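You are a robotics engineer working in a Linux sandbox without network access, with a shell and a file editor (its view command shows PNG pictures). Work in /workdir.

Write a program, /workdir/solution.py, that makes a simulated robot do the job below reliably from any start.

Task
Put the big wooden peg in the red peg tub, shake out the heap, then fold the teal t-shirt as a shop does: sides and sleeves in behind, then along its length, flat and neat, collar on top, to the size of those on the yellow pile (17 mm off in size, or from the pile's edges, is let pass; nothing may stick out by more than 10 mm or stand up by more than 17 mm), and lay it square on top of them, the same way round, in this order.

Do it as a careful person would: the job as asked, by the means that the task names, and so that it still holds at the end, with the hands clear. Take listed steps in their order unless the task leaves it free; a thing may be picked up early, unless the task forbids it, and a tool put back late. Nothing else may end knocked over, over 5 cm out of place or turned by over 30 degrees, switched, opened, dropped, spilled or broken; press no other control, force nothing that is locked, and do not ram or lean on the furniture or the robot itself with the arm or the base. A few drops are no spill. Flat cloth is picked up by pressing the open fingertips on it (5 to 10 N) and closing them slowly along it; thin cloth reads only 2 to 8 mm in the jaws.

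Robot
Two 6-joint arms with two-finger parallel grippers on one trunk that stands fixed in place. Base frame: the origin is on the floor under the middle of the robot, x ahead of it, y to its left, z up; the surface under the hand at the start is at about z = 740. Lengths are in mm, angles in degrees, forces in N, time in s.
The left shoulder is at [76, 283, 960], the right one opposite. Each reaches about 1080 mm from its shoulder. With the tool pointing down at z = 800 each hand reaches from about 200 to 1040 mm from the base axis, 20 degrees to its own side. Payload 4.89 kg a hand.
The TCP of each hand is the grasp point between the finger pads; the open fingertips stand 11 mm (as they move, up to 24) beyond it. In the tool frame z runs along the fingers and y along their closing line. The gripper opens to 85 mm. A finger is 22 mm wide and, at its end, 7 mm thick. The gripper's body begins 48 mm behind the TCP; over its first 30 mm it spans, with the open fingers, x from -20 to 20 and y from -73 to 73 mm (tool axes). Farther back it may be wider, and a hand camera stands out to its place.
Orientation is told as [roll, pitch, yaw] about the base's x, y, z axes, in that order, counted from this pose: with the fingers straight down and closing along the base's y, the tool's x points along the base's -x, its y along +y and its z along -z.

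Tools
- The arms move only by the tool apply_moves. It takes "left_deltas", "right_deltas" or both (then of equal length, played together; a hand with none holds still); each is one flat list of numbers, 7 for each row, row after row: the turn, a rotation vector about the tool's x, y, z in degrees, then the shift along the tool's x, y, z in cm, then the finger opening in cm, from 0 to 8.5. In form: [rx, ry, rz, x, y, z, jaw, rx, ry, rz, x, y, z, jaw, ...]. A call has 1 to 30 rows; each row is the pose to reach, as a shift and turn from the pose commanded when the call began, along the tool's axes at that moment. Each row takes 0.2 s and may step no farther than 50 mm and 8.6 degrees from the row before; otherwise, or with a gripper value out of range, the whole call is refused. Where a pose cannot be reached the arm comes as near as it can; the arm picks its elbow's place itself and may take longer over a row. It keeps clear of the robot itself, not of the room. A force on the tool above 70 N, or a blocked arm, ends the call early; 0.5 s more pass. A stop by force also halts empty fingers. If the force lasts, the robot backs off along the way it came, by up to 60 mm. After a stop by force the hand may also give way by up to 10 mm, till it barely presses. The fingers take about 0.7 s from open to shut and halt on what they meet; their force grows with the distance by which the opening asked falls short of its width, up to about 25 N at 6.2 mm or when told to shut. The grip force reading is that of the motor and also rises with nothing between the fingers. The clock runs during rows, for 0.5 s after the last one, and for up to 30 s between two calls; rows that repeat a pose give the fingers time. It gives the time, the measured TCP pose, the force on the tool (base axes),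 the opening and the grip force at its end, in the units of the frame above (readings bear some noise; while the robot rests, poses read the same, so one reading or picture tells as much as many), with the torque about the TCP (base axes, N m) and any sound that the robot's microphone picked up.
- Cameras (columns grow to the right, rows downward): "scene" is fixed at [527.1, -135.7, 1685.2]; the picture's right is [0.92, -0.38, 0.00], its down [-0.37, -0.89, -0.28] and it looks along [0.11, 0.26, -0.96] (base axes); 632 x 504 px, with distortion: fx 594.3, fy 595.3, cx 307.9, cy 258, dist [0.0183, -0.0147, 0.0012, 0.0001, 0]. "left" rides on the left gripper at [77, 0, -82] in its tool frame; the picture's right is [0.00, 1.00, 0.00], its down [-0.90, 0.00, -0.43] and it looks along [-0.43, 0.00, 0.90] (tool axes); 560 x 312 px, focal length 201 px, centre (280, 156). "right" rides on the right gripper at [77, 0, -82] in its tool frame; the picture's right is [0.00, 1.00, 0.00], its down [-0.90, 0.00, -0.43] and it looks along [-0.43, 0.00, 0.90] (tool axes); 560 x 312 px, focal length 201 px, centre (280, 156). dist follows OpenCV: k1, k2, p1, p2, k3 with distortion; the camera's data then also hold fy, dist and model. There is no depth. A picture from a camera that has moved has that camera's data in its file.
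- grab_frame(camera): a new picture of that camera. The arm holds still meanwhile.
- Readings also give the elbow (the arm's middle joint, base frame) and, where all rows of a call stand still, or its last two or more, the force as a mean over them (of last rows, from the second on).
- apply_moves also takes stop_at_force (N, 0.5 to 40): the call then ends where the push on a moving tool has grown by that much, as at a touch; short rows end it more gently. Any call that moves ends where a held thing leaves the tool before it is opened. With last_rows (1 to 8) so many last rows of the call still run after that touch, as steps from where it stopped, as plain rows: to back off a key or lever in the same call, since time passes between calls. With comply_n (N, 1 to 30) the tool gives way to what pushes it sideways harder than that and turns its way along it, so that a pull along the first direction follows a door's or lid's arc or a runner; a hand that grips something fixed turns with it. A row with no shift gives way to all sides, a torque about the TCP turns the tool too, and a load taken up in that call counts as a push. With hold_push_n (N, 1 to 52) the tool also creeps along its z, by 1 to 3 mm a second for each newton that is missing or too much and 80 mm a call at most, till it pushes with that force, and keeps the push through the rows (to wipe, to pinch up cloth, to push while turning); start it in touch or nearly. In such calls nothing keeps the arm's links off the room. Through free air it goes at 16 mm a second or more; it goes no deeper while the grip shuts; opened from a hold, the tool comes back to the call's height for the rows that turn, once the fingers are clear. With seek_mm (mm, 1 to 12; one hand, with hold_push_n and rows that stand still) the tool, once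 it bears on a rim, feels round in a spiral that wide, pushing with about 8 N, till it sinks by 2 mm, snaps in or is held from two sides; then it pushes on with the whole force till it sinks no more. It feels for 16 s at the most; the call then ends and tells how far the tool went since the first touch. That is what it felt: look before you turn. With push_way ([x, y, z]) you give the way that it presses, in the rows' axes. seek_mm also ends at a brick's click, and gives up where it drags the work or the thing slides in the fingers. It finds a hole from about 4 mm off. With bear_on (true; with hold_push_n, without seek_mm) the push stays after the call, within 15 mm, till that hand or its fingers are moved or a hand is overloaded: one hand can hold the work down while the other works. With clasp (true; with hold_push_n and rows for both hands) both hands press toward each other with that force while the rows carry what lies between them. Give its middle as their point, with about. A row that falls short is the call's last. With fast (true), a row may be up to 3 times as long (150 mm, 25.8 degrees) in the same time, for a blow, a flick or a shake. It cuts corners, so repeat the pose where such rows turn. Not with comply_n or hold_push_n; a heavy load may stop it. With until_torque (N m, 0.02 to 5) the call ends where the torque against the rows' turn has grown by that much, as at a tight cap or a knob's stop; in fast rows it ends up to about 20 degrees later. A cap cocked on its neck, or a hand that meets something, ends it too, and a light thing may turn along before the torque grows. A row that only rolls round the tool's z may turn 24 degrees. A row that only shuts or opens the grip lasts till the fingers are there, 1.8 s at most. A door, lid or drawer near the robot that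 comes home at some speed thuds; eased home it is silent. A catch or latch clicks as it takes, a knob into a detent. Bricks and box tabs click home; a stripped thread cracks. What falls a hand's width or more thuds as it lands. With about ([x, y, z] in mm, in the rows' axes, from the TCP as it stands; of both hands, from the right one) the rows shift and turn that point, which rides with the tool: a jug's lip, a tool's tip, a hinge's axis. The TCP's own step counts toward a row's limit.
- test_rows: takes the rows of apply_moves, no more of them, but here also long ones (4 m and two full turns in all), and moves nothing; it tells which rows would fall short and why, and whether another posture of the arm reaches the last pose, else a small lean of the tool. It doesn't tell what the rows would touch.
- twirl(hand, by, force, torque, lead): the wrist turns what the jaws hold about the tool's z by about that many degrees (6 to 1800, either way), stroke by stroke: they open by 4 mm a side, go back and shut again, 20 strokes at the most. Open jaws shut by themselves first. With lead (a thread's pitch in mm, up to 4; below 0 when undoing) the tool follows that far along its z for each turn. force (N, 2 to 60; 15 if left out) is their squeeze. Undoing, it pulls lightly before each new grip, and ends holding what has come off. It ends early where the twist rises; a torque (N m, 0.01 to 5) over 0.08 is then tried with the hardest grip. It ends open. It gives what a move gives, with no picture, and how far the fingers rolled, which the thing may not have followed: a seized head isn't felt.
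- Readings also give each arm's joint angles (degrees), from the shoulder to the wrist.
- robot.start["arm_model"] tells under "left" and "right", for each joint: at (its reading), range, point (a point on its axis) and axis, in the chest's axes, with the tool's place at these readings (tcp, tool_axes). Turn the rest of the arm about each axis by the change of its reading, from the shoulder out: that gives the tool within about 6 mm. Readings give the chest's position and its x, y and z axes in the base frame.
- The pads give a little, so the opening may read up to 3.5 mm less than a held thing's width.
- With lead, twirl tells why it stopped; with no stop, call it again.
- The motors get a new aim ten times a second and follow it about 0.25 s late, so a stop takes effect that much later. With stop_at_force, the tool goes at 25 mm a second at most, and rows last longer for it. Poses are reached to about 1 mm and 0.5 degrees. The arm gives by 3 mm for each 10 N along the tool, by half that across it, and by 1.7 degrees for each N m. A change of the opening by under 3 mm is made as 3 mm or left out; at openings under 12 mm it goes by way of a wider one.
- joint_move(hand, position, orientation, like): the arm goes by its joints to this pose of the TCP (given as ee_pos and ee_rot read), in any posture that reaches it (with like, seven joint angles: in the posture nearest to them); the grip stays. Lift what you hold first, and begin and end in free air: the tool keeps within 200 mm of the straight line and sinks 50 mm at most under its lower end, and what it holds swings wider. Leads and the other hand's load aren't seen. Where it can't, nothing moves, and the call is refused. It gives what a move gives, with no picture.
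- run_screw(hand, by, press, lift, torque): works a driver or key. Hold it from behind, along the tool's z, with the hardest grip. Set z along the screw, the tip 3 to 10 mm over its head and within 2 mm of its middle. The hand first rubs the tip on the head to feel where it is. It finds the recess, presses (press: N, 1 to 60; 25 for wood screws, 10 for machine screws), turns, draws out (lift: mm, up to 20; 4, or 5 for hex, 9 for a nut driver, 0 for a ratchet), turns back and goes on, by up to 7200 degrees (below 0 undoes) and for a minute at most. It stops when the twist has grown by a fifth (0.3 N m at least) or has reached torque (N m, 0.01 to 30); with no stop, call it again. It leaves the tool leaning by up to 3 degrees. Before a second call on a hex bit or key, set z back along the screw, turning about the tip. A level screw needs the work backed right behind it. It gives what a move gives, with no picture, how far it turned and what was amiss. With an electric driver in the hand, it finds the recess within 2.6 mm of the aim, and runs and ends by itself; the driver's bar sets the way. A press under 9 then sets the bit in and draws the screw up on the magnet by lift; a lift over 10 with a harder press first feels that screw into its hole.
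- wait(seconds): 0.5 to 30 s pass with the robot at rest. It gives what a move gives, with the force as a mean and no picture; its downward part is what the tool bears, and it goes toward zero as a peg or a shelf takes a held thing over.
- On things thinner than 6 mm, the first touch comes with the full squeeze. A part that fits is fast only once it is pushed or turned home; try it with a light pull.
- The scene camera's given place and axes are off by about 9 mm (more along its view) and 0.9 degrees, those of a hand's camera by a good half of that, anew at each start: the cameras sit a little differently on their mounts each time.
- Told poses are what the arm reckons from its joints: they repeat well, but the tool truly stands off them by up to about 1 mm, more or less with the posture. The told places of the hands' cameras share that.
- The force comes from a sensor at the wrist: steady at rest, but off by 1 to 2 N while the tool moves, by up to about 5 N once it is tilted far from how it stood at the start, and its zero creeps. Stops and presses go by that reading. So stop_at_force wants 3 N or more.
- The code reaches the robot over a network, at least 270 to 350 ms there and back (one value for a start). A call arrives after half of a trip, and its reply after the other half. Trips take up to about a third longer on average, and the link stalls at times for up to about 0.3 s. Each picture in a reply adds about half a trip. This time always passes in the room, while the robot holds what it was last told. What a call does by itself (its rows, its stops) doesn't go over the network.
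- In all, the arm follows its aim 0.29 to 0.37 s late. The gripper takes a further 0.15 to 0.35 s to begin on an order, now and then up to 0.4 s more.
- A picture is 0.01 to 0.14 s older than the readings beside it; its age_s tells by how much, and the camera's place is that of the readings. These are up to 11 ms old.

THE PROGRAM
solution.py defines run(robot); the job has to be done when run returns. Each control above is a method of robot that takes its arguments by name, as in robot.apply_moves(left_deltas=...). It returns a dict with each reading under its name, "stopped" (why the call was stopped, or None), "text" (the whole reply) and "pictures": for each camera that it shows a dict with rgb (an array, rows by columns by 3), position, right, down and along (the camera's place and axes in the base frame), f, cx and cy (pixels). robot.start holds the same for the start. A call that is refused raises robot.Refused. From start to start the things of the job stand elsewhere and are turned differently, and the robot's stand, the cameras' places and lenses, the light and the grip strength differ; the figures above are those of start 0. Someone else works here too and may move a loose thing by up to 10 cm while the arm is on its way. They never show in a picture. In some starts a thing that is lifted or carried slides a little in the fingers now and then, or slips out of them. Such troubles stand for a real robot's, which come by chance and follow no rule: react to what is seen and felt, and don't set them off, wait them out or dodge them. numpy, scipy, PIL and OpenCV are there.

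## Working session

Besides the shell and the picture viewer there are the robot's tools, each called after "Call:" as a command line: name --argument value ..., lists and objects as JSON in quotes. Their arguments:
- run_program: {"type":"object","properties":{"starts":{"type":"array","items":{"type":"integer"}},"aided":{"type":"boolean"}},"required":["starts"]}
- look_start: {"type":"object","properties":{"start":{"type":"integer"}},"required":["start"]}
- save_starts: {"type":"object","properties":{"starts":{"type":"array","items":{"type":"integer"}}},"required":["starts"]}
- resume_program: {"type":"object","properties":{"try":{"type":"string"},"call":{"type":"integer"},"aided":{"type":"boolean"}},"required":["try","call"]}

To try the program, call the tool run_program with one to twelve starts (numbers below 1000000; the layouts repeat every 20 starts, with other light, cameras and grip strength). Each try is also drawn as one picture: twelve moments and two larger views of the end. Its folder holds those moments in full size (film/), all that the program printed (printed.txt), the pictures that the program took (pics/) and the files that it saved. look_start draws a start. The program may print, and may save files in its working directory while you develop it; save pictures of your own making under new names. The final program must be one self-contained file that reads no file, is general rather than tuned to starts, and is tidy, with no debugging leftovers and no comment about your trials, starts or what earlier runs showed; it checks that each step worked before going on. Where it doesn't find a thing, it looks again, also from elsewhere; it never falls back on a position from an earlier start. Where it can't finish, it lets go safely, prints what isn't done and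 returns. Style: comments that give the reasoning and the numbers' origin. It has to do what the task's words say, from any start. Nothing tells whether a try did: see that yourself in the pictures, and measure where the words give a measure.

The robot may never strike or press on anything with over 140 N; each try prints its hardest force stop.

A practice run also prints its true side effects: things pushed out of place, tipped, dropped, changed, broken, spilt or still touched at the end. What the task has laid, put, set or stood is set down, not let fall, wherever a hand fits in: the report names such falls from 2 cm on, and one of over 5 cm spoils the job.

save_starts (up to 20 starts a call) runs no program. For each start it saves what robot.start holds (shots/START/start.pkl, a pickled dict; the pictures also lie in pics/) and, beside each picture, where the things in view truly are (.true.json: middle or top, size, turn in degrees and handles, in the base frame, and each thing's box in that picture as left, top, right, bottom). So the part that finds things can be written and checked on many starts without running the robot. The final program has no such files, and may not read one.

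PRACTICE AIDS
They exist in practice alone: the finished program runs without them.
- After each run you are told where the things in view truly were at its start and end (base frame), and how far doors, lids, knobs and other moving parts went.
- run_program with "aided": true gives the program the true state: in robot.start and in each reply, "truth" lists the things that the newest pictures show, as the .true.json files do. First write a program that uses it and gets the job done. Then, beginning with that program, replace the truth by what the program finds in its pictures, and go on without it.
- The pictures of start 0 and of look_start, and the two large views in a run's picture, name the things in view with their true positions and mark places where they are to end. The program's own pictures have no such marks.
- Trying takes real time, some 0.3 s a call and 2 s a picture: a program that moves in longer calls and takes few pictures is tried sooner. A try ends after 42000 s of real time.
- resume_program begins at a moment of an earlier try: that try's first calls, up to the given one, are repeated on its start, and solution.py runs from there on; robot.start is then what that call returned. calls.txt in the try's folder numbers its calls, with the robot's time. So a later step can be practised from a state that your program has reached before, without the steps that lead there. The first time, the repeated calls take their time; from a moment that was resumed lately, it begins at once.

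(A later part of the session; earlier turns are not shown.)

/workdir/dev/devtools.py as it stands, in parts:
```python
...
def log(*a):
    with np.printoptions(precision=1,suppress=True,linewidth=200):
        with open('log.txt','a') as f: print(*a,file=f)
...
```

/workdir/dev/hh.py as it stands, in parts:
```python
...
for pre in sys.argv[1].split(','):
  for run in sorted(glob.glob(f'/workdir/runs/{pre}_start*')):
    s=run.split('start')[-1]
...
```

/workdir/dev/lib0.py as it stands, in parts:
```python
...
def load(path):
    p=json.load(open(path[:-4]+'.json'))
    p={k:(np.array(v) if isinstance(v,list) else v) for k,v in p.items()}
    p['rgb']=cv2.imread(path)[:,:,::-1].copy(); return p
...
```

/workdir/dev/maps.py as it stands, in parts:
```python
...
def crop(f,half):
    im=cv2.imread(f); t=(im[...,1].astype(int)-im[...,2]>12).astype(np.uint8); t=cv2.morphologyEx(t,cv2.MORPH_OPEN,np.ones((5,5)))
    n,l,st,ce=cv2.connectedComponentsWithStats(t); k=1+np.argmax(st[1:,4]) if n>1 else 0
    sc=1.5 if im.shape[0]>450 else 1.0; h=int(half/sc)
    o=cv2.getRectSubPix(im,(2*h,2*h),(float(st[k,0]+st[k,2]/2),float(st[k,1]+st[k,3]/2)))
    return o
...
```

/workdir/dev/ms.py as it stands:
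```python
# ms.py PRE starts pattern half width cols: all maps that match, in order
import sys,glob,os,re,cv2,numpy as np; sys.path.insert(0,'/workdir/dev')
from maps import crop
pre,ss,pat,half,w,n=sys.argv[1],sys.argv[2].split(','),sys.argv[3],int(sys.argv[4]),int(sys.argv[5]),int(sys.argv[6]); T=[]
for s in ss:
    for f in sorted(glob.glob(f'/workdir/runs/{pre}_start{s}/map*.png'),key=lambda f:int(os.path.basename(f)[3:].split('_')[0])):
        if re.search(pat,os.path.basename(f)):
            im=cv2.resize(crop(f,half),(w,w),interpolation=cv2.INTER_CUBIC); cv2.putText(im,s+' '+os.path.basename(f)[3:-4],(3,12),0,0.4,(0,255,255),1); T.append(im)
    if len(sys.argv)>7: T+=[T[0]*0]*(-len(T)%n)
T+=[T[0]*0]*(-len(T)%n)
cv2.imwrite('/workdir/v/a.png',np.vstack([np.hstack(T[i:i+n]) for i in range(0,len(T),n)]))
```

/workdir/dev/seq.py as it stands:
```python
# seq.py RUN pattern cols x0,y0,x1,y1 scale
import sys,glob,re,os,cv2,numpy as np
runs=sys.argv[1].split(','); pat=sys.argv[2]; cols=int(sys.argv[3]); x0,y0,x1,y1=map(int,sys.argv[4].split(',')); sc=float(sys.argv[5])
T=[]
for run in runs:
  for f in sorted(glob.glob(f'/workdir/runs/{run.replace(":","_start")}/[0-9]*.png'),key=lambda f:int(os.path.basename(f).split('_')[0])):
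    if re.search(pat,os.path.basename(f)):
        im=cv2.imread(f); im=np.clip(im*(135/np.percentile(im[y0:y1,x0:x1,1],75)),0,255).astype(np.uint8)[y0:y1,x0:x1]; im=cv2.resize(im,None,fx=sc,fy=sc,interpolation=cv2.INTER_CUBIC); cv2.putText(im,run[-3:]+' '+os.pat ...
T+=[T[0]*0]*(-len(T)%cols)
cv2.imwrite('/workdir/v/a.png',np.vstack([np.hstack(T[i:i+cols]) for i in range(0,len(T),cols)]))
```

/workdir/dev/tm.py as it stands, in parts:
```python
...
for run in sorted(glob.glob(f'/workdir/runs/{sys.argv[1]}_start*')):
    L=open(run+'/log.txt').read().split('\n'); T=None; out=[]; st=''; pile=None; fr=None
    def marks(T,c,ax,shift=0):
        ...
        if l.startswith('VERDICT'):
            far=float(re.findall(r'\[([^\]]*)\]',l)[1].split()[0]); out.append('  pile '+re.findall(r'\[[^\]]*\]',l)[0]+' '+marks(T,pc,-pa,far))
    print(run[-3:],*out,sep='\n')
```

View /workdir/v/a.png

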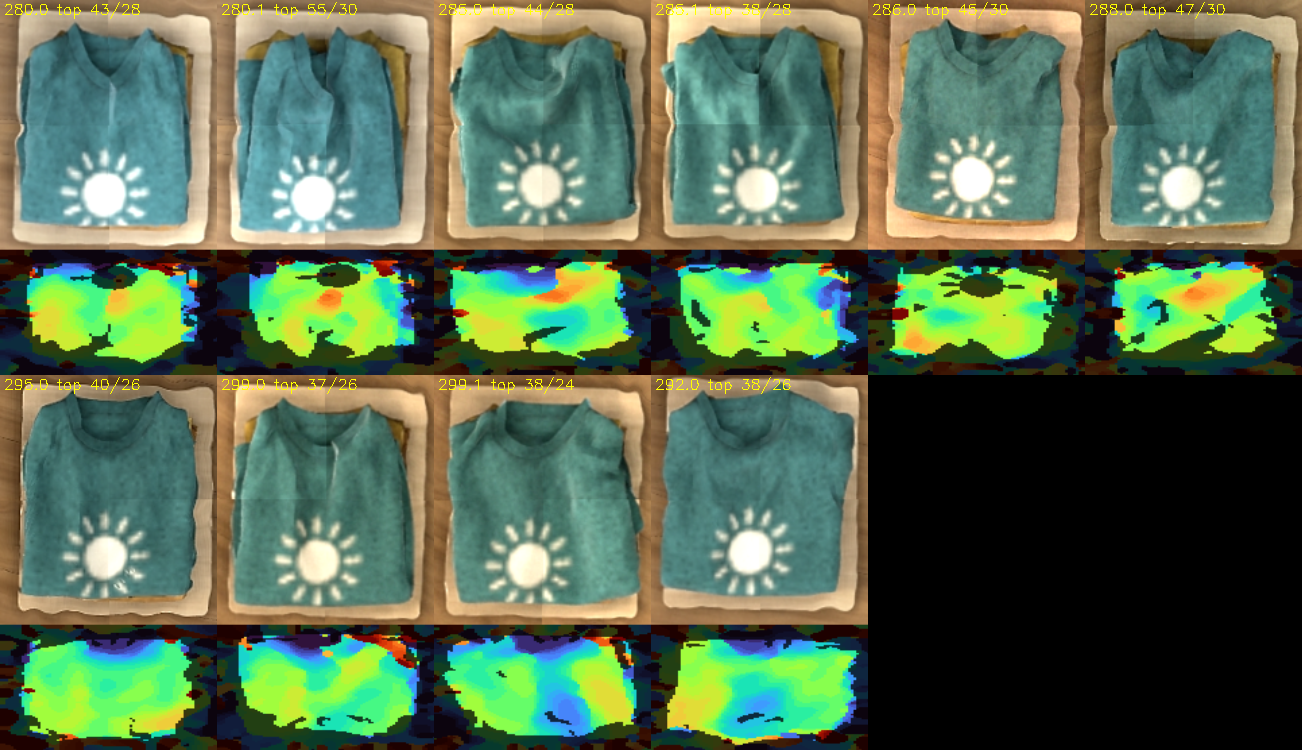

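```bash
cd /workdir && ls dev/*.txt && grep -n -A32 'def smooth' dev/job_019.txt | cut -c1-190; grep -n -A28 'def smooth' dev/job_020.txt | cut -c1-190; grep -E 'FIRST|SMOOTH|FINAL|^smooth' runs/019_start*/log.txt | sed 's/runs\/019_start//;s/\/log.txt//' | cut -c1-220 | head -40
```

```text
dev/job_015.txt
dev/job_016.txt
dev/job_017.txt
dev/job_018.txt
dev/job_019.txt
dev/job_020.txt
684:    def smooth(self, u):
685-        """Strokes the top layer from the middle to both sides at once, so that the packet stays in place."""
686-        pile = self.pile
687-
688-        def poses(v, z, forward=0.0):
689-            return {hand: Pose(at(pile.place(u + forward, SIDE[hand] * v), pile.top + z), bearing(pile.axis) - SIDE[hand] * 90,
690-                               -30 * SIDE[hand] * left_of(pile.axis), 30.0) for hand in HANDS}
691-
692-        self.arms.travel(keep_apart(poses(42, 80)), keep_apart(poses(42, 14)))
693-        legs = path_apart([poses(v, 14, FORWARD * (v - 42) / 36) for v in (42, 42, 42, 42, *range(48, 79, 6))], self.arms.pose)
694-        self.arms.move(*legs, hold_push_n=STROKE)
695-        say(self, "smoothed")  # DEV
696-        self.arms.move({hand: pose.shifted(0, 0, 90) for hand, pose in self.arms.pose.items()}, step=20)
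697-
698-    def look_at_packet(self):
699-        """The packet on the pile, each corner seen from nearly straight above."""
700-        pile = self.pile
701-        yaw = wrist_yaw(bearing(pile.axis) + 90, 90)
702-        pictures = [self.look_down("right", pile.place(u, v), pile.top - self.table + 320, yaw)[0]
703-                    for u, v in ((-90, -60), (90, -60), (90, 60), (-90, 60))]
704-        return Cloth(pictures, Grid(pile.centre, (200, 180), pile.top + 14, 1.0, pile.axis))
705-
706-    def check_on_pile(self):
707-        stage(self, "first")  # DEV
708-        verdict(self, self.look_at_packet(), "FIRST")  # DEV
709-        self.smooth(42)
710-        stage(self, "check")  # DEV
711-        cloth = self.look_at_packet()
712-        final(self, cloth)  # DEV
713-
714-    def fold_and_stack(self):
715-        self.choose_bench()
716-        spot = self.heap.centre
704:    def smooth(self, u):
705-        """Strokes the top layer from the middle to both sides at once, so that the packet stays in place."""
706-        pile = self.pile
707-
708-        def poses(v, z):
709-            return {hand: Pose(at(pile.place(u, SIDE[hand] * v), pile.top + z), bearing(pile.axis) - SIDE[hand] * 90,
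710-                               -30 * SIDE[hand] * left_of(pile.axis), 0.0) for hand in HANDS}
711-
712-        self.arms.travel(keep_apart(poses(36, 80)), keep_apart(poses(36, STROKE)))
713-        say(self, "touch")  # DEV
714-        self.arms.move(*path_apart([poses(66, STROKE)], self.arms.pose), step=8)
715-        say(self, "smoothed")  # DEV
716-        self.arms.move(*path_apart([poses(82, STROKE + 14), poses(90, 100)], self.arms.pose), step=20)
717-
718-    def look_at_packet(self):
719-        """The packet on the pile, each corner seen from nearly straight above."""
720-        pile = self.pile
721-        yaw = wrist_yaw(bearing(pile.axis) + 90, 90)
722-        pictures = [self.look_down("right", pile.place(u, v), pile.top - self.table + 320, yaw)[0]
723-                    for u, v in ((-90, -60), (90, -60), (90, 60), (-90, 60))]
724-        return Cloth(pictures, Grid(pile.centre, (200, 180), pile.top + 14, 1.0, pile.axis))
725-
726-    def check_on_pile(self):
727-        stage(self, "first")  # DEV
728-        verdict(self, self.look_at_packet(), "FIRST")  # DEV
729-        self.smooth(42)
730-        stage(self, "check")  # DEV
731-        cloth = self.look_at_packet()
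732-        final(self, cloth)  # DEV
241:FIRST {'far': [104, 91, 93], 'near': [107, 112, 107], 'left': [89, 90, 90, 92, 95, 93, 93], 'right': [102, 102, 103, 102, 100, 97, 85], 'top': 831.0}
241:FINAL {'far': [95, 117, 122], 'near': [-23, 69, 76], 'left': [-59, 12, 28, 43, 64, 79, 83], 'right': [94, 101, 142, 146, 151, 145, 138], 'top': 865.0}
242:FIRST {'far': [95, 86, 94], 'near': [106, 110, 105], 'left': [106, 105, 105, 98, 97, 90, 84], 'right': [86, 88, 89, 89, 87, 88, 82], 'top': 833.0}
242:FINAL {'far': [105, 95, 107], 'near': [105, 110, 102], 'left': [106, 103, 104, 103, 103, 100, 96], 'right': [83, 86, 91, 92, 93, 94, 94], 'top': 829.0}
243:FIRST {'far': [106, 101, 107], 'near': [118, 118, 110], 'left': [97, 99, 101, 103, 103, 102, 79], 'right': [103, 99, 98, 98, 98, 99, 96], 'top': 832.0}
243:FINAL {'far': [97, 119, 109], 'near': [105, 110, 105], 'left': [99, 104, 105, 106, 105, 104, 63], 'right': [103, 100, 100, 100, 101, 100, 98], 'top': 836.0}
245:FIRST {'far': [97, 99, 100], 'near': [106, 102, 97], 'left': [78, 84, 89, 92, 92, 91, 88], 'right': [107, 107, 106, 105, 102, 100, 96], 'top': 831.0}
245:FINAL {'far': [104, 99, 107], 'near': [102, 103, 96], 'left': [81, 87, 92, 94, 94, 94, 95], 'right': [108, 108, 106, 106, 105, 104, 102], 'top': 828.0}
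247:FIRST {'far': [99, 99, 101], 'near': [114, 114, 112], 'left': [99, 96, 93, 93, 92, 87, 84], 'right': [88, 91, 95, 98, 99, 100, 97], 'top': 833.0}
247:FINAL {'far': [97, 76, 76], 'near': [124, 115, 115], 'left': [85, 90, 74, 95, 112, 110, 89], 'right': [83, 125, 148, 145, 140, 136, 101], 'top': 871.0}
249:FIRST {'far': [92, 95, 100], 'near': [107, 106, 100], 'left': [100, 100, 102, 103, 102, 99, 98], 'right': [92, 88, 91, 91, 85, 74, 59], 'top': 842.0}
249:FINAL {'far': [104, 93, 107], 'near': [101, 103, 99], 'left': [96, 103, 107, 108, 109, 108, 107], 'right': [90, 90, 93, 93, 91, 85, 75], 'top': 832.0}
250:FIRST {'far': [98, 102, 98], 'near': [101, 104, 101], 'left': [94, 94, 93, 94, 93, 87, 82], 'right': [90, 90, 90, 89, 86, 77, 68], 'top': 841.0}
250:FINAL {'far': [102, 100, 80], 'near': [103, 103, 97], 'left': [96, 93, 95, 105, 105, 103, 102], 'right': [90, 91, 92, 92, 91, 83, 73], 'top': 848.0}
253:FIRST {'far': [110, 104, 111], 'near': [115, 114, 110], 'left': [88, 86, 88, 89, 89, 91, 91], 'right': [101, 101, 100, 100, 101, 99, 95], 'top': 828.0}
253:FINAL {'far': [106, 87, 79], 'near': [114, 104, 91], 'left': [93, 94, 109, 120, 119, 112, 106], 'right': [86, 95, 95, 97, 102, 104, 75], 'top': 849.0}
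254:FIRST {'far': [99, 92, 108], 'near': [97, 98, 95], 'left': [92, 93, 93, 92, 94, 94, 82], 'right': [95, 95, 96, 96, 92, 92, 90], 'top': 841.0}
254:FINAL {'far': [103, 98, 112], 'near': [97, 99, 92], 'left': [96, 95, 100, 104, 100, 102, 94], 'right': [94, 95, 97, 97, 94, 92, 91], 'top': 829.0}
256:FIRST {'far': [115, 103, 109], 'near': [111, 116, 109], 'left': [87, 88, 91, 91, 91, 91, 91], 'right': [95, 94, 94, 92, 91, 90, 84], 'top': 825.0}
256:FINAL {'far': [118, 109, 116], 'near': [107, 107, 102], 'left': [89, 93, 97, 98, 98, 99, 95], 'right': [95, 94, 94, 93, 92, 89, 84], 'top': 830.0}
```

```bash
cd /workdir && sed -n '/^== pile/,/VERDICT/p' runs/021_start286/log.txt | cut -c1-230; sed -n '/^== across/,/^packet/p' runs/021_start280/log.txt | cut -c1-230 | head -14;  grep -B12 -A3 'slipped' runs/021_start288/log.txt | cut -c1-250 | head -40
```

```text
== pile 241.2
shoulders [('l', array([77., 80.]), -166, array([ 1., -4.])), ('r', array([ 77., -81.]), 164, array([1., 4.]))]
      l pressed 8.5 gap 56.0 tilt 4 in 8.8 out 4.5 Fz 6.5 Fout 0.6 arm 44 
      l shut gap 7.2 tilt 28 in 8.7 out 1.9 Fz 6.4 Fout 0.8 arm -41 
      l leant gap 7.2 tilt 38 in 12.1 out 3.4 Fz 0.1 Fout -0.2 arm -94 
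      r pressed 8.9 gap 55.6 tilt 4 in 9.1 out 4.6 Fz 5.8 Fout -0.2 arm 8 
      r shut gap 6.8 tilt 29 in 9.2 out 2.5 Fz 7.6 Fout 0.8 arm -44 
      r leant gap 6.8 tilt 38 in 11.4 out 3.0 Fz 2.9 Fout -0.7 arm -120 
    carried t 276.6 w3339 | l [547, 111, 976] y-91 l[0, -53] F[0.0, -2.0, -1.8] gap 6.8 | r [545, -4, 977] y89 l[2, 54] F[-1.4, 1.1, 2.3] gap 6.8 clr 109
  not arrived: stopped in row 13 (left hand): the force on the tool changed by as much as was asked; the commanded pose now lies on the row's line, as far along as the tool got ["left joints allow a turn about the tool's z of: [70
    carried t 280.1 w3457 | l [548, 130, 976] y-91 l[0, -53] F[0.9, -3.7, -1.1] gap 6.8 | r [545, -24, 978] y89 l[2, 54] F[-1.3, 3.2, 2.9] gap 6.8 clr 149
taut at 154
wider 16.8
    carried t 282.9 w3555 | l [548, 134, 976] y-91 l[0, -53] F[0.0, -6.4, -1.3] gap 6.8 | r [545, -28, 977] y89 l[2, 54] F[-1.1, 5.9, 3.0] gap 6.5 clr 157
taut at 163
wider 21.0
    carried t 288.8 w3757 | l [367, -318, 975] y-68 l[16, -50] F[1.8, -4.0, -0.9] gap 6.5 | r [426, -466, 978] y112 l[-20, 50] F[-3.3, 4.0, 3.9] gap 6.5 clr 62
    carried t 293.4 w3927 | l [538, -248, 811] y7 l[5, -41] F[2.1, -4.5, -0.5] gap 6.5 | r [599, -394, 810] y37 l[-26, 33] F[-3.5, 4.4, 4.0] gap 6.8 clr 140
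== first 299.2
look 38 area 31918.0 True {'own_corners': [[607.0, -295.0, 810.0], [617.0, -331.0, 809.0], [555.0, -317.0, 815.0], [576.0, -369.0, 803.0]], 'neck': [622.0, -306.0, 793.0], 'top_z': 836.0, 'lies_open': 0.26, 'corners': [[649.0, -38
FIRST {'far': [112, 100, 101], 'near': [100, 105, 106], 'left': [94, 94, 93, 91, 86, 84, 80], 'right': [84, 87, 89, 92, 91, 91, 94], 'top': 836.0}
VERDICT [216.2 182. ] [113.6  94. ] [-106.   -93.9] turn -3.8 [np.float64(11.7), np.float64(8.0), np.float64(1.9), np.float64(14.0)]
== across 216.5
    pinched t 227.2 w1902 | l [960, 39, 747] y-79 l[7, -35] F[0.3, 0.0, 7.3] gap 4.4 | r [966, -90, 748] y81 l[6, 36] F[1.7, -1.6, 6.4] gap 4.0 clr 115
    carried t 232.6 w2038 | l [622, 22, 766] y-79 l[45, -12] F[-1.8, 0.7, -1.3] gap 3.6 | r [618, -81, 770] y81 l[44, 12] F[0.3, 0.9, 1.6] gap 3.6 clr 59
look 27 area 39420.0 True {'own_corners': [[617.0, 0.0, 762.0], [598.0, -50.0, 755.0], [657.0, 32.0, 750.0], [647.0, -22.0, 771.0]], 'neck': [561.0, -37.0, 742.0], 'top_z': 789.0, 'lies_open': 0.28, 'corners': [[778.0, -122.0, 751
profile [554.4 -29.8] 0.5 ends [228, 232, 232] [91, 91, 90, 90, 87, 88, 87] [86, 88, 90, 90, 91, 92, 94]
packet [2. 3.] 231 179
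== across 467.2
    pinched t 478.7 w5635 | l [960, 23, 747] y-78 l[7, -35] F[0.7, -1.2, 8.7] gap 2.7 | r [961, -103, 747] y82 l[5, 32] F[1.9, -0.3, 6.6] gap 6.1 clr 111
    carried t 484.3 w5737 | l [614, 1, 765] y-78 l[42, -12] F[-1.5, -0.1, -1.8] gap 2.3 | r [618, -98, 770] y82 l[43, 14] F[1.0, 1.3, 1.6] gap 3.1 clr 59
look 56 area 37786.5 True {'own_corners': [[597.0, -34.0, 759.0], [601.0, -75.0, 769.0], [630.0, -19.0, 753.0], [662.0, -103.0, 758.0]], 'neck': [556.0, -44.0, 742.0], 'top_z': 786.0, 'lies_open': 0.27, 'corners': [[781.0, -132.0,
profile [550.9 -50.4] 1.6 ends [228, 230, 232] [85, 85, 85, 84, 85, 86, 86] [83, 85, 86, 86, 87, 87, 87]
packet [-1.  1.] 232 170
  not arrived: stopped in row 9 (right hand): the force on the tool changed by as much as was asked; the commanded pose now lies on the row's line, as far along as the tool got ["left joints allow a turn about the tool's z of: [90.0, -250.0]", "right
    carried t 133.6 w957 | l [399, 238, 1202] y-90 l[0, 0] F[0.3, -3.2, -0.4] gap 2.9 | r [401, -70, 1204] y-90 l[0, 0] F[0.4, 3.5, -0.4] gap 2.9 clr 162
taut at 308
    carried t 136.4 w1015 | l [390, 236, 1201] y-90 l[0, 0] F[-0.1, -2.5, -0.7] gap 2.9 | r [391, -66, 1200] y-90 l[0, 0] F[0.7, 2.6, -0.3] gap 2.9 clr 157
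    carried t 141.9 w1143 | l [817, 237, 750] y-90 l[0, 0] F[-0.3, -2.2, 0.0] gap 2.9 | r [816, -65, 750] y-90 l[0, 0] F[-0.3, 2.1, 0.4] gap 2.9 clr 157
== spread 146.1
look 19 area 149127.75 True {'own_corners': [[840.0, 222.0, 752.0], [832.0, -68.0, 751.0], [504.0, -147.0, 750.0], [508.0, 330.0, 750.0]], 'neck': [419.0, 89.0, 742.0], 'top_z': 755.0, 'lies_open': 0.99, 'corners': [[845.0, 232.0, 752.0], [508.0, 330
flat? 435 [[161.0, 160.0, 161.0, 160.0, 161.0, 159.0, 156.0], [160.0, 159.0, 160.0, 160.0, 160.0, 161.0, 161.0]] [237. 226.] -1.1 -0.9
== sides 151.6
fold side -1.0 191.0 95 [('r', array([ 385., -155.]), -1, array([0., 0.]), array([  4., -25.])), ('l', array([ 122., -240.]), -1, array([12., -0.]), array([ -1., -31.]))]
    pinched t 166.0 w1316 | l [528, -134, 743] y-1 l[12, 0] F[-0.9, -1.7, 5.3] gap 1.7 | r [793, -54, 740] y-1 l[0, 0] F[0.7, -1.1, 8.3] gap 2.3 clr 91
    carried t 169.6 w1397 | l [533, 122, 762] y-1 l[-1, -31] F[-0.2, 0.2, 0.2] gap 0.0 | r [794, 32, 755] y-1 l[4, -25] F[1.2, 0.2, 0.4] gap 2.3 clr 122
MISHAP the cloth slipped out of a hand
== spread 176.2
look 23 area 134390.25 True {'own_corners': [[841.0, 223.0, 752.0], [829.0, 31.0, 764.0], [535.0, -129.0, 754.0], [510.0, 329.0, 750.0]], 'neck': [422.0, 85.0, 742.0], 'top_z': 768.0, 'lies_open': 0.89, 'corners': [[846.0, 233.0, 751.0], [519.0, 336.
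hem None print 0.0 counts 0 0 0 [-1. -0.]
```

```bash
cd /workdir && python3 dev/ms.py 021 282,283,286,293,295,297 spread 290 170 9 x; for s in 282 283 286 293 295 297; do echo $s; grep -E '^hem|^flat|^MISHAP' runs/021_start$s/log.txt | sed -E 's/Box\(centre=array\(\[([^]]*)\]\), axis=array\(\[([^]]*)\]\).*width=np.float64\(([0-9]*)[^)]*\)[^)]*\)/\2 w\3/' | cut -c1-170; done
```

```text
282
hem None print 0.0 counts 0 0 0 None
hem 0., 1. w292 print 0.0 counts 0 0 0 [ 0. -1.]
MISHAP forced slip
hem None print 0.0 counts 0 0 0 [-1. -0.]
hem None print 0.0 counts 0 0 1 [-1. -0.]
hem  1., -0. w313 print 0.0 counts 0 1 0 [-1. -0.]
283
hem None print 0.0 counts 0 0 0 None
hem -0.1,  1.  w304 print 1640.25 counts 0 0 0 [ 0. -1.]
flat? 435 [[154.0, 154.0, 153.0, 153.0, 153.0, 153.0, 151.0], [162.0, 161.0, 162.0, 163.0, 164.0, 164.0, 164.0]] [215. 222.] 1.9 1.7
MISHAP forced at strip
hem None print 0.0 counts 0 0 0 [-1. -0.]
hem None print 1428.75 counts 0 1 0 [-1. -0.]
hem None print 0.0 counts 0 2 0 [-1. -0.]
hem None print 69.75 counts 0 0 0 [ 0. -1.]
hem 1. , 0.1 w311 print 337.5 counts 0 1 0 [-1. -0.]
286
hem None print 0.0 counts 0 0 0 None
hem 0., 1. w291 print 0.0 counts 0 0 0 [ 0. -1.]
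flat? 442 [[162.0, 163.0, 161.0, 162.0, 162.0, 160.0, 158.0], [157.0, 157.0, 158.0, 158.0, 158.0, 159.0, 159.0]] [212. 205.] -0.4 -1.3
MISHAP forced at pile
hem None print 1696.0 counts 0 0 0 [0.9 0.4]
hem 1., 0. w260 print 1779.75 counts 0 1 0 [-1. -0.]
flat? 442 [[156.0, 154.0, 152.0, 151.0, 149.0, 147.0, 145.0], [131.0, 133.0, 135.0, 137.0, 139.0, 141.0, 142.0]] [212. 126.] 3.9 1.2
hem -1., -0. w283 print 0.0 counts 1 0 0 [-1. -0.]
hem -1.,  0. w293 print 0.0 counts 2 0 0 [-1. -0.]
hem 1. , 0.1 w310 print 621.0 counts 0 1 0 [-1. -0.]
293
hem None print 31.5 counts 0 0 0 None
hem 0.1, 1.  w294 print 0.0 counts 0 0 0 [ 0. -1.]
flat? 436 [[158.0, 158.0, 159.0, 159.0, 158.0, 159.0, 158.0], [156.0, 156.0, 155.0, 154.0, 151.0, 149.0, 146.0]] [195. 197.] 1.1 -1.3
MISHAP forced at strip
hem None print 0.0 counts 0 0 0 [-1. -0.]
hem None print 0.0 counts 0 1 0 [-1. -0.]
hem None print 0.0 counts 0 2 0 [-1. -0.]
hem None print 0.0 counts 0 2 1 [-1. -0.]
hem -1. ,  0.2 w280 print 2038.5 counts 0 0 0 [ 0. -1.]
295
hem None print 0.0 counts 0 0 0 None
hem -0.1,  1.  w302 print 1759.5 counts 0 0 0 [ 0. -1.]
flat? 433 [[154.0, 153.0, 152.0, 153.0, 154.0, 154.0, 152.0], [160.0, 161.0, 162.0, 161.0, 162.0, 162.0, 160.0]] [213. 227.] 1.6 2.5
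MISHAP forced at pile
hem None print 1693.0 counts 0 0 0 [1.  0.3]
hem None print 1554.75 counts 0 1 0 [-1. -0.]
hem None print 0.0 counts 0 2 0 [-1. -0.]
hem 1. , 0.1 w293 print 0.0 counts 0 0 0 [ 0. -1.]
MISHAP an arm was held up
hem -1. ,  0.3 w281 print 0.0 counts 0 0 0 [-1. -0.]
297
hem None print 0.0 counts 0 0 0 None
hem -0.1,  1.  w302 print 1858.5 counts 0 0 0 [ 0. -1.]
flat? 434 [[161.0, 162.0, 161.0, 161.0, 162.0, 161.0, 159.0], [158.0, 159.0, 160.0, 160.0, 161.0, 162.0, 162.0]] [237. 228.] -0.9 -0.3
MISHAP forced slip
hem None print 173.25 counts 0 0 0 [-1. -0.]
hem None print 0.0 counts 0 1 0 [-1. -0.]
hem 0., 1. w314 print 184.5 counts 0 2 0 [-1. -0.]
hem -1.,  0. w294 print 1784.25 counts 1 0 0 [-1. -0.]
hem 1. , 0.1 w315 print 0.0 counts 0 1 0 [-1. -0.]
```

View /workdir/v/a.png

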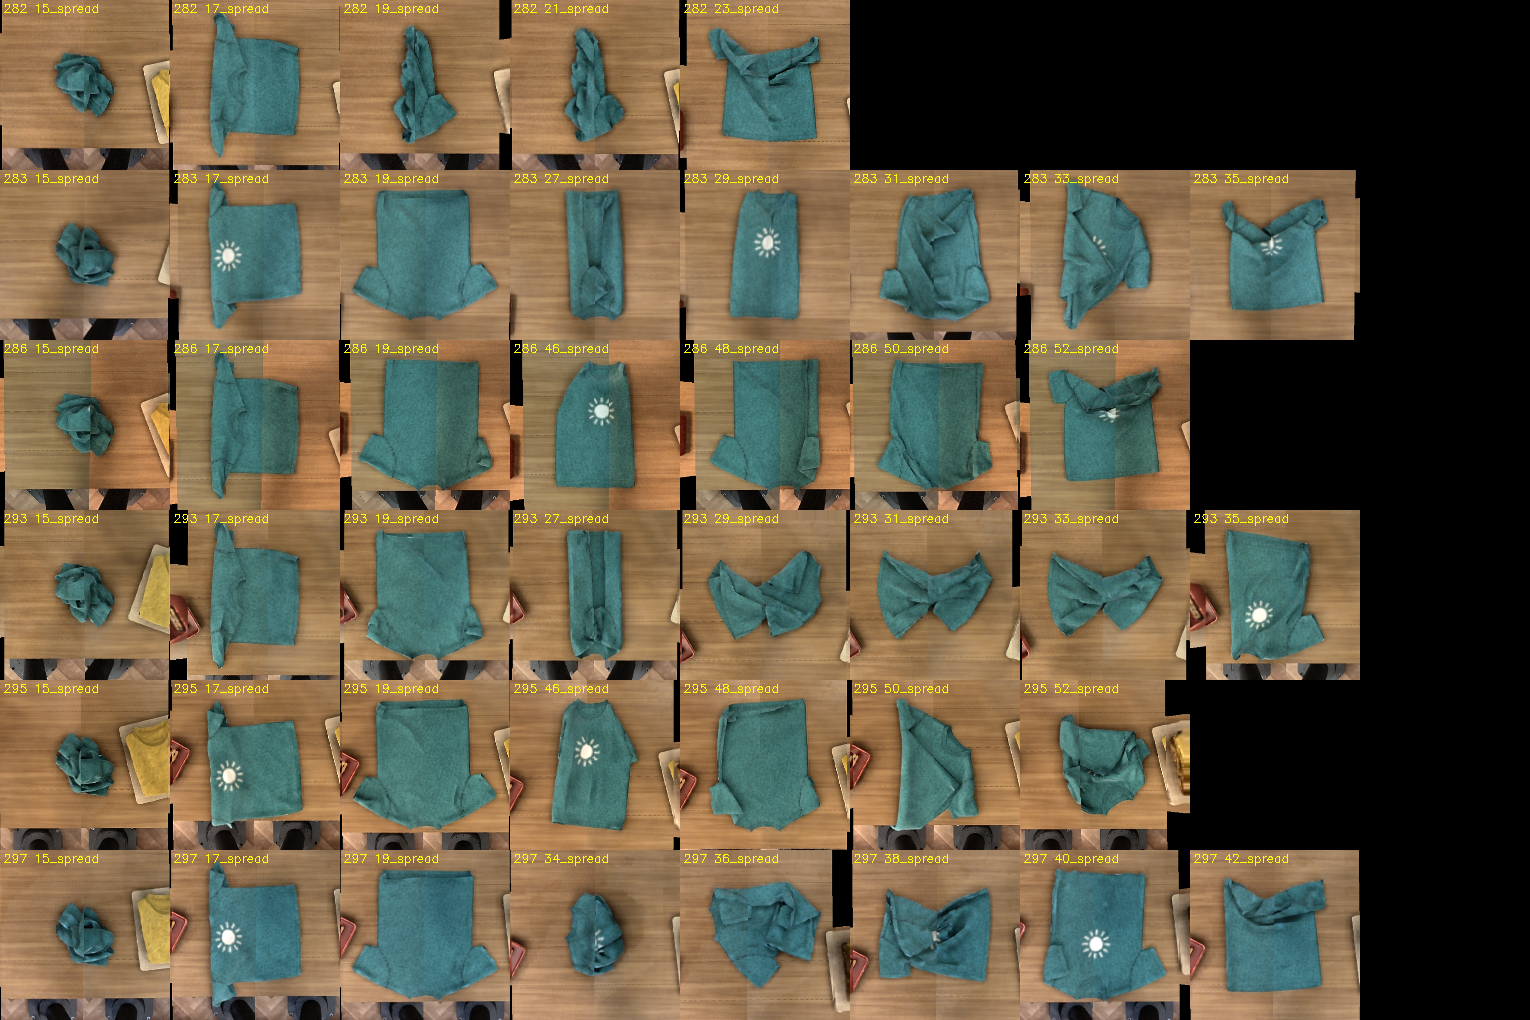

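```bash
cd /workdir && cat > dev/sum.py <<'E'
# sum.py PRE: one line per attempt
import sys,glob,re,numpy as np
for pre in sys.argv[1].split(','):
  for run in sorted(glob.glob(f'/workdir/runs/{pre}_start*')):
    out=[]; T=None; s=run.split('start')[-1]
    for l in open(run+'/log.txt'):
        l=l.rstrip()
        if l.startswith('look') and '{' in l: T=eval(l[l.index('{'):])
        if l.startswith('layout'): out.append('['+l.split(' ',3)[-1][:30]+']')
        if l.startswith('hem '): out.append('.')
        if l.startswith('flat?'): out.append('sh'+re.findall(r'\[[^\[\]]*\]',l)[2].replace('.','').replace(' ','/'))
        if l.startswith('fold in'): out.append('IN')
        if l.startswith('strip'): out.append('S'+l.split()[1])
        if l.startswith('packet'): out.append('P%sx%s'%tuple(l.split()[-2:]))
        if l.startswith('wider'): out.append('w%.0f'%float(l.split()[1]))
        if l.startswith('smoothed'): out.append('SM')
        if l.startswith('MISHAP'): out.append('!'+l[7:40]+'!')
        if l.startswith('FIRST') and T:
            c=np.array(T['corners'])[:,:2]; d=sorted(np.linalg.norm(c-np.roll(c,1,0),axis=1)); out.append('true %.0fx%.0f top %d'%(d[-1],d[0],T['top_z']-791))
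        if l.startswith('VERDICT'):
            b=re.findall(r'\[[^\]]*\]',l); out.append('V'+'x'.join(str(round(float(x))) for x in b[0][1:-1].split())+str([round(float(x)) for x in re.findall(r'[\d.]+(?=\)|,|\])',b[-1].replace('np.float64',''))]).replace(' ',''))
    print(s,*out)
E
python3 dev/sum.py 019,020,021 | cut -c1-250; ls runs/021_start299 | grep -v -E '^(map|[0-9])'; tail -12 runs/021_start299/report.txt 2>/dev/null | cut -c1-400
```

```text
241 [16 2 0 0] . . sh[204/233] w19 true 190x170 top 40
242 [0 2 0 0] . . sh[212/194] w10 true 190x167 top 42
243 [0 4 10 1] . . sh[223/228] w6 true 198x176 top 41
244 [22 3 0 1] . . sh[208/231]
245 [0 3 0 1] . . sh[226/223] w12 true 200x176 top 40
247 [10 3 10 0] . . sh[219/225] w10 true 189x176 top 42
249 [10 2 0 1] . !an arm was held up! . sh[211/230] w12 true 189x151 top 51
250 [22 4 0 0] . . sh[214/209] w18 true 189x150 top 50
251 [22 2 10 1] . !an arm was held up! . sh[227/223]
253 [10 4 0 0] . . sh[221/192] w21 true 204x178 top 37
254 [16 3 0 0] . !an arm was held up! . sh[188/223] w21 true 188x161 top 50
256 [16 3 10 1] . !an arm was held up! . sh[213/223] w23 true 205x171 top 34
261 [0 0 12] . . sh[219/194] w23 true 212x177 top 38
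262 [1 1 12] . . sh[216/189] w19 true 195x156 top 45
264 [1 0 16] . . sh[214/219] w11 w16 true 199x157 top 37
265 [0 1 16] . . sh[229/204] w16 w20 true 187x153 top 38
266 [1 0 12] . . sh[222/204] w13 w20 true 185x147 top 60
267 [1 1 12] . . sh[212/219] w21 true 187x183 top 43
269 [0 0 16] . . sh[223/227] w18 w20 true 190x177 top 41
270 [1 1 16] . . sh[225/189] w19 w20 true 193x164 top 40
271 [1 0 12] . . sh[222/233] w23 true 206x169 top 40
273 [0 1 12] . . . .
274 [1 0 16] . . sh[222/191] w16 w21 true 190x164 top 40
276 [1 1 16] . !an arm was held up! . sh[207/228] w14 w20 true 191x180 top 38
280 [-9 72 pile] . . sh[222/234] S178 P231x179 w12 w15 true 191x169 top 43 V222x191[6,8,3,10] !forced at pile! . . sh[221/217] S171 P232x170 w8 w12 true 185x166 top 55 V222x184[5,8,3,16]
282 [-9 72 None] . . !forced slip! . . .
283 [-15 84 strip] . . sh[215/222] S183 !forced at strip! . . . . .
285 [-15 84 pile] . . sh[219/210] S184 P236x183 w15 w21 true 199x157 top 44 V221x198[9,10,2,18] !forced at pile! . . sh[207/211] S186 P229x184 w17 w20 true 199x152 top 38 V223x190[7,12,3,10]
286 [-15 84 pile] . . sh[212/205] S179 P235x183 w17 w21 true 191x168 top 45 V216x182[12,8,2,14] !forced at pile! . . sh[212/126] . . .
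288 [-9 72 pile] . . sh[237/226] !the cloth slipped out of a hand! . . . sh[212/203] S181 P234x184 w18 w21 true 201x164 top 47 V218x182[12,6,1,16] !forced at pile!
292 [-15 84 packet] . . sh[223/227] S185 P243x186 !forced at packet! . . sh[191/148] . sh[192/175] S195 P240x199 w23 true 202x186 top 38 V237x209[21,13,5,14] !the folded shirt is off in size b!
293 [-9 72 strip] . . sh[195/197] S180 !forced at strip! . . . . .
295 [-9 72 pile] . . sh[213/227] S183 P240x182 w22 true 206x160 top 40 V229x195[8,7,1,14] !forced at pile! . . . . !an arm was held up! .
297 [-15 84 None] . . sh[237/228] S180 P244x184 !forced slip! . . . . .
298 [-15 84 pile] . . sh[198/162] S196 P244x199 w22 true 211x186 top 38 V234x215[25,15,3,10] !forced at pile! . . sh[198/177] S187 P249x191 w23 true 244x177 top 51 V244x219[30,22,5,28] !the folded shirt is off in size b!
299 [-9 72 pile] . . sh[207/223] S182 P235x183 w13 w17 true 214x135 top 37 V231x200[11,6,2,8] !forced at pile! . . . . sh[164/183] S192 P232x198 w23 true 222x151 top 38 V230x212[24,19,9,14] !the folded shirt is off in size b!
calls.txt
film
film.png
log.txt
pics
printed.txt
solution.py
```

```bash
cd /workdir && python3 - <<'E'
import json,glob
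f=sorted(glob.glob('shots/*/pics/*scene*.true.json'))[0]
d=json.load(open(f))
for t in (d if isinstance(d,list) else d.get('things',d)):
    print(str(t)[:700])
E
ls runs/021_start299/pics | head; grep -n 'spread' -A14 runs/021_start295/log.txt | grep -B8 -A2 'held up' | cut -c1-330; grep -B7 'held up' runs/020_start276/log.txt | cut -c1-330
```

```text
{'name': 'big wooden peg', 'centre': [618.0, 34.0, 748.0], 'size': [90.0, 18.0, 16.0], 'yaw': -111.0, 'tilt': 0, 'foot_top_z': [740.0, 756.0], 'box': [314, 284, 327, 341]}
{'name': 'tub', 'top': [664.0, 274.0, 744.0], 'size': [84.0, 134.0], 'yaw': -102.0}
{'name': 'teal t-shirt', 'centre': [741.0, -142.0, 772.0], 'corners': [[858.0, -95.0, 748.0], [785.0, -44.0, 742.0], [641.0, -213.0, 743.0], [689.0, -243.0, 743.0]], 'top_z': 851.0, 'own_corners': [[745.0, -221.0, 741.0], [736.0, -149.0, 741.0], [839.0, -93.0, 741.0], [664.0, -197.0, 741.0]], 'lies_open': 0.2, 'neck': [763.0, -58.0, 745.0], 'box': [379, 314, 501, 427]}
{'name': 'red peg tub', 'centre': [664.0, 274.0, 760.0], 'size': [90.0, 140.0, 40.0], 'yaw': -102.0, 'tilt': 0, 'foot_top_z': [740.0, 780.0], 'box': [246, 138, 336, 205]}
{'name': 'folded yellow t-shirt', 'centre': [703.0, -410.0, 781.0], 'size': [189.0, 229.0, 21.0], 'yaw': -80.0, 'tilt': 0, 'foot_top_z': [771.0, 791.0], 'box': [533, 500, 549, 520]}
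{'name': 'folded yellow t-shirt', 'centre': [699.0, -417.0, 760.0], 'size': [189.0, 229.0, 21.0], 'yaw': -83.0, 'tilt': 0, 'foot_top_z': [750.0, 771.0]}
{'name': 'airing board', 'centre': [703.0, -415.0, 745.0], 'size': [230.0, 270.0, 10.0], 'yaw': -81.0, 'tilt': 0, 'foot_top_z': [740.0, 750.0], 'box': [527, 460, 570, 520]}
000_left.json
000_left.png
000_right.json
000_right.png
000_scene.json
000_scene.png
002_left.json
002_left.png
003_right.json
003_right.png
105-    pinched t 462.0 w5554 | l [482, 155, 741] y133 l[0, 0] F[1.6, 1.5, 7.7] gap 2.7 | r [534, -100, 740] y-38 l[0, 0] F[-1.9, -3.2, 8.9] gap 2.4 clr 115
106-    carried t 466.7 w5635 | l [758, -140, 1121] y32 l[12, -13] F[0.5, -0.9, -2.0] gap 2.7 | r [499, -139, 1118] y-140 l[0, -1] F[0.1, -0.4, -1.2] gap 2.4 clr 65
107-  not arrived: stopped in row 11 (right hand): the force on the tool changed by as much as was asked; the commanded pose now lies on the row's line, as far along as the tool got ["left joints allow a turn about the tool's z of: [230.0, -110.0]", "right joints allow a turn about the tool's z of: [10.0, -330.0]"] {'left': (arr
108-    carried t 469.7 w5680 | l [797, -140, 1120] y31 l[18, -17] F[-2.7, -0.6, -1.5] gap 2.7 | r [460, -139, 1118] y-140 l[0, -1] F[3.6, -0.6, -0.9] gap 2.4 clr 89
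109-taut at 337
110-    carried t 472.6 w5727 | l [793, -140, 1109] y31 l[17, -13] F[-1.1, -0.3, -0.8] gap 2.7 | r [468, -140, 1110] y-140 l[0, 0] F[2.4, -0.9, -1.0] gap 2.4 clr 82
111-  not arrived: None ['right hand out of reach, approached as far as the arm can: row 12 (row 12: joint 6 at its end (1 is at the shoulder); short by 13.0 mm and 1.0 degrees)', "left joints allow a turn about the tool's z of: [220.0, -120.0]", "right joints allow a turn about the tool's z of: [0.0, -350.0]"] {'left': (array([
112-    carried t 476.4 w5790 | l [818, 73, 831] y31 l[0, 0] F[-1.6, -0.2, -0.4] gap 2.7 | r [490, 65, 839] y-140 l[0, 0] F[2.2, -0.4, -1.1] gap 2.4 clr -1000
113-MISHAP an arm was held up
114:== spread 480.3
115-look 52 area 70470.0 True {'own_corners': [[663.0, -57.0, 775.0], [861.0, 89.0, 742.0], [673.0, 92.0, 774.0], [742.0, -161.0, 741.0]], 'neck': [570.0, -93.0, 742.0], 'top_z': 793.0, 'lies_open': 0.48, 'corners': [[864.0, 99.0, 745.0], [593.0, 61.0, 747.0], [580.0, -146.0, 742.0], [753.0, -199.0, 753.0]]}
    pinched t 88.9 w237 | l [738, 101, 741] y-90 l[0, 0] F[1.8, 0.2, 5.6] gap 1.9 | r [560, 0, 740] y120 l[0, 0] F[-2.6, -0.8, 8.5] gap 2.2 clr 57
    carried t 92.2 w318 | l [731, -39, 1119] y-119 l[0, -5] F[0.0, 0.3, 0.0] gap 1.9 | r [525, -40, 1119] y91 l[6, 6] F[0.1, -0.2, -0.7] gap 2.2 clr 66
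    carried t 100.9 w474 | l [878, -37, 1119] y-119 l[20, -16] F[-2.0, 1.7, -0.4] gap 1.9 | r [378, -42, 1118] y91 l[6, 6] F[3.0, -0.5, 0.4] gap 2.2 clr 137
taut at 500
    carried t 103.8 w541 | l [876, -38, 1111] y-119 l[21, -12] F[-1.8, 1.3, 0.2] gap 1.9 | r [385, -41, 1111] y91 l[0, 0] F[1.1, 0.1, 0.1] gap 2.2 clr 120
  not arrived: None ['right hand out of reach, approached as far as the arm can: row 13 (row 13: the arm would meet the other arm; short by 28.0 mm and 3.0 degrees)', "left joints allow a turn about the tool's z of: [60.0, -280.0]", "right joints allow a turn about the tool's z of: [220.0, -130.0]"] {'left': (array([885., 252., 
    carried t 108.8 w707 | l [886, 200, 807] y-120 l[4, 0] F[-1.5, 0.5, -0.1] gap 1.9 | r [396, 177, 826] y91 l[-3, 12] F[0.9, -0.3, 0.9] gap 2.2 clr 55
MISHAP an arm was held up
```

```bash
cd /workdir && python3 dev/ms.py 021 280,285,286,288,295,299,292,297 across 150 250 6; cp v/a.png v/b.png; python3 dev/seq.py 021:280,021:286,021:295 'hang|laid' 6 120,0,440,312 0.8
```

```text
(no output)
```

View /workdir/v/b.png

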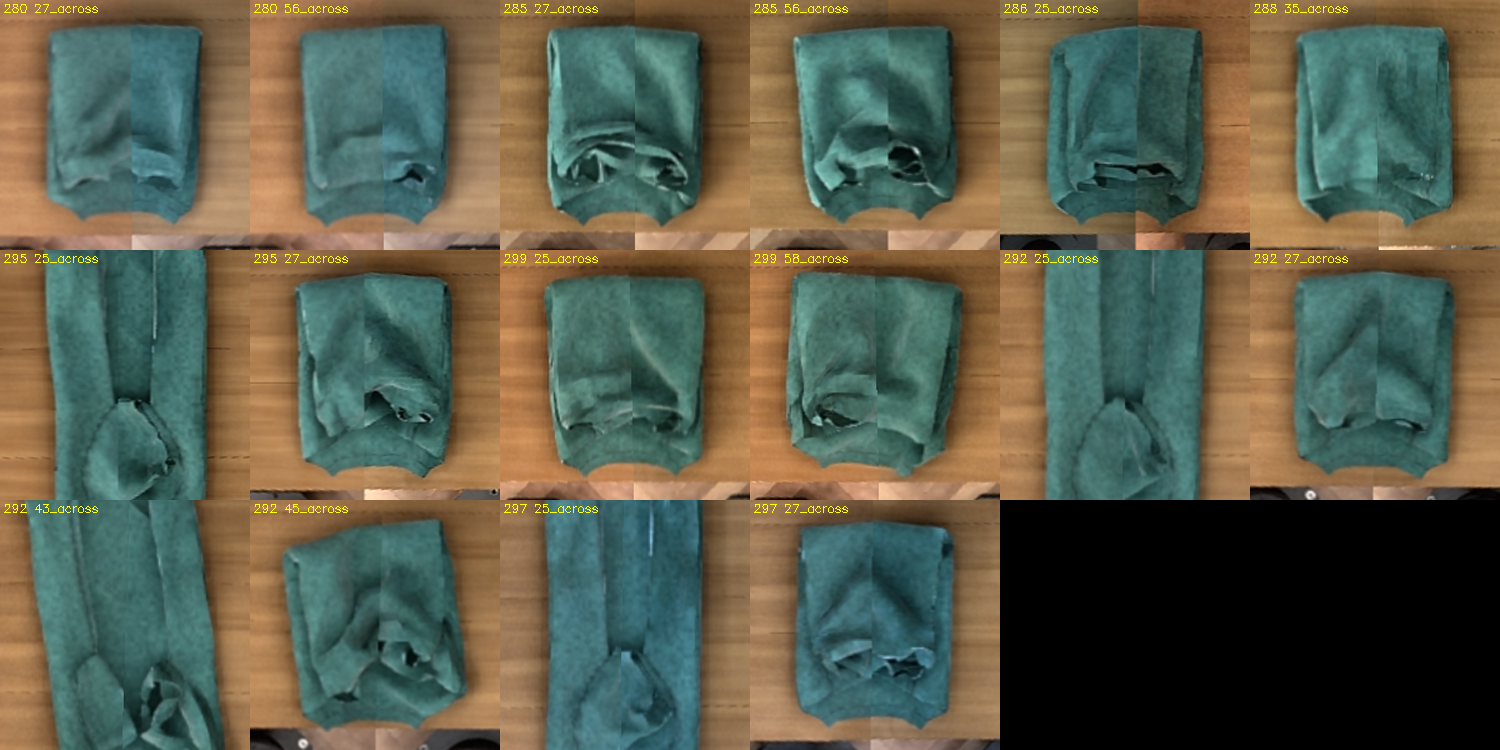

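View /workdir/v/a.png

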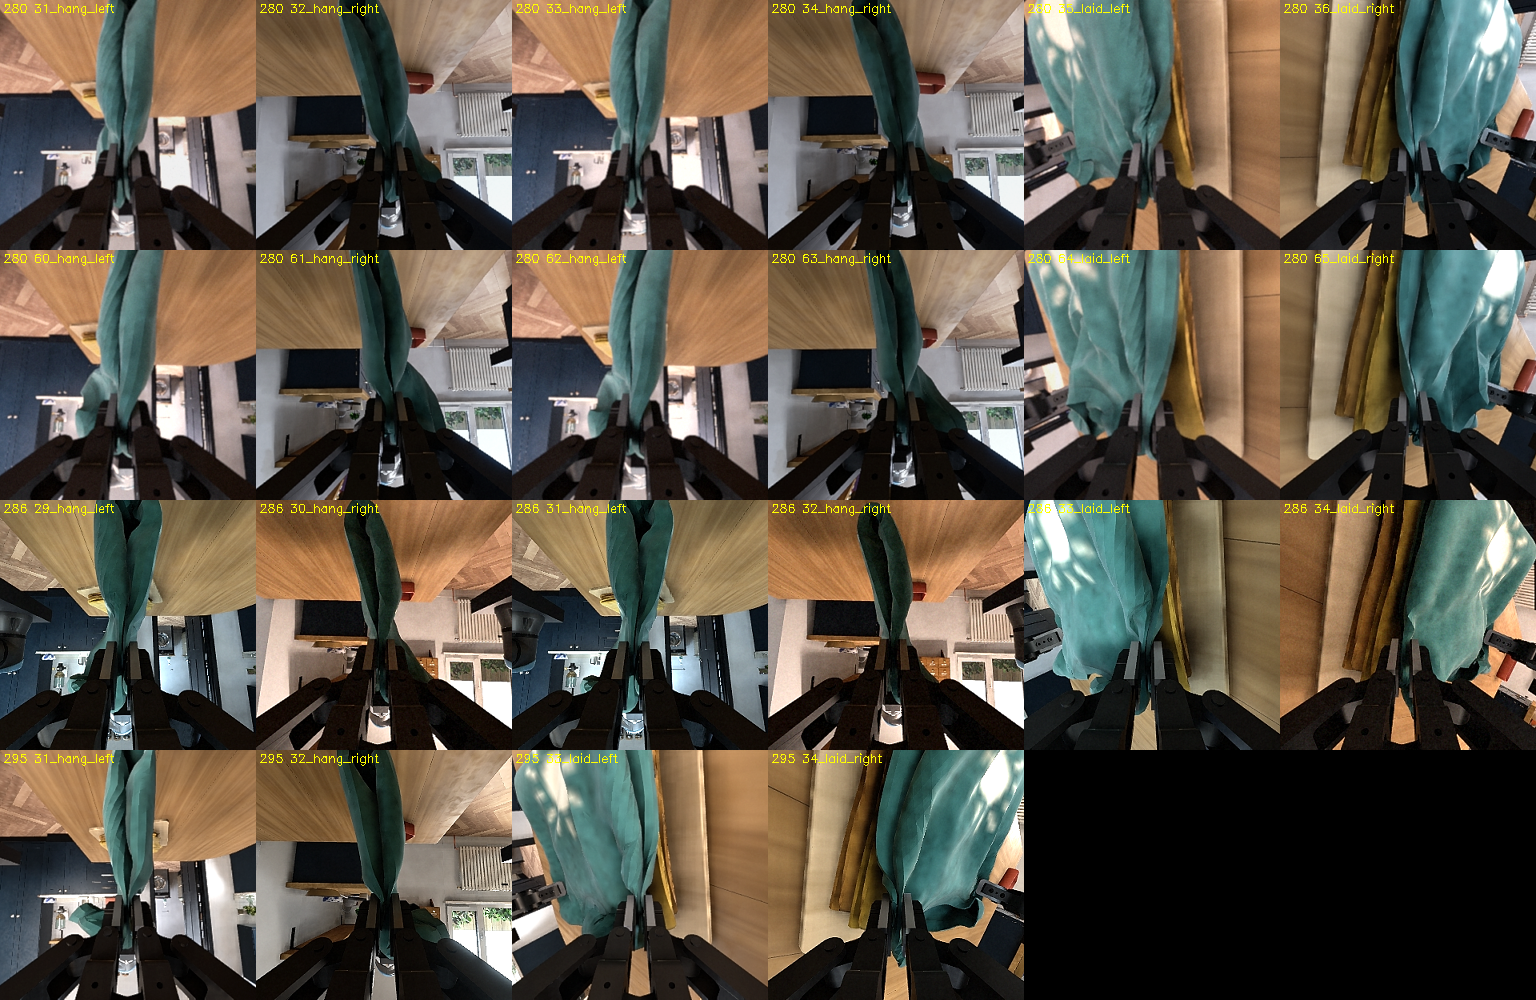

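```bash
cd /workdir && python3 - <<'E'
import sys,glob,os,re,cv2,numpy as np; sys.path.insert(0,'/workdir/dev')
from maps import crop
T=[]
for run in sorted(glob.glob('/workdir/runs/0[12][019]_start*')):
    if not os.path.exists(run+'/log.txt'): continue
    n=None
    for l in open(run+'/log.txt'):
        if l.startswith('look'): n=int(l.split()[1])
        if l.startswith('flat?'):
            sh=[float(x) for x in re.findall(r'\[[^\[\]]*\]',l)[2][1:-1].split()]
            f=glob.glob(f'{run}/map{n:02d}_*.png')
            if min(sh)<200 and f:
                im=cv2.resize(crop(f[0],270),(250,250),interpolation=cv2.INTER_AREA); cv2.putText(im,run[-3:]+' %d %d/%d'%(n,*sh),(3,12),0,0.45,(0,255,255),1); T.append(im)
n=6; T+=[T[0]*0]*(-len(T)%n)
cv2.imwrite('/workdir/v/a.png',np.vstack([np.hstack(T[i:i+n]) for i in range(0,len(T),n)]))
E
python3 - <<'E'
import os; os.system('cd /workdir; cp v/a.png v/b.png; python3 dev/ms.py 021 298,292,299,288 "sides" 270 190 8 x')
E
```

```text
(no output)
```

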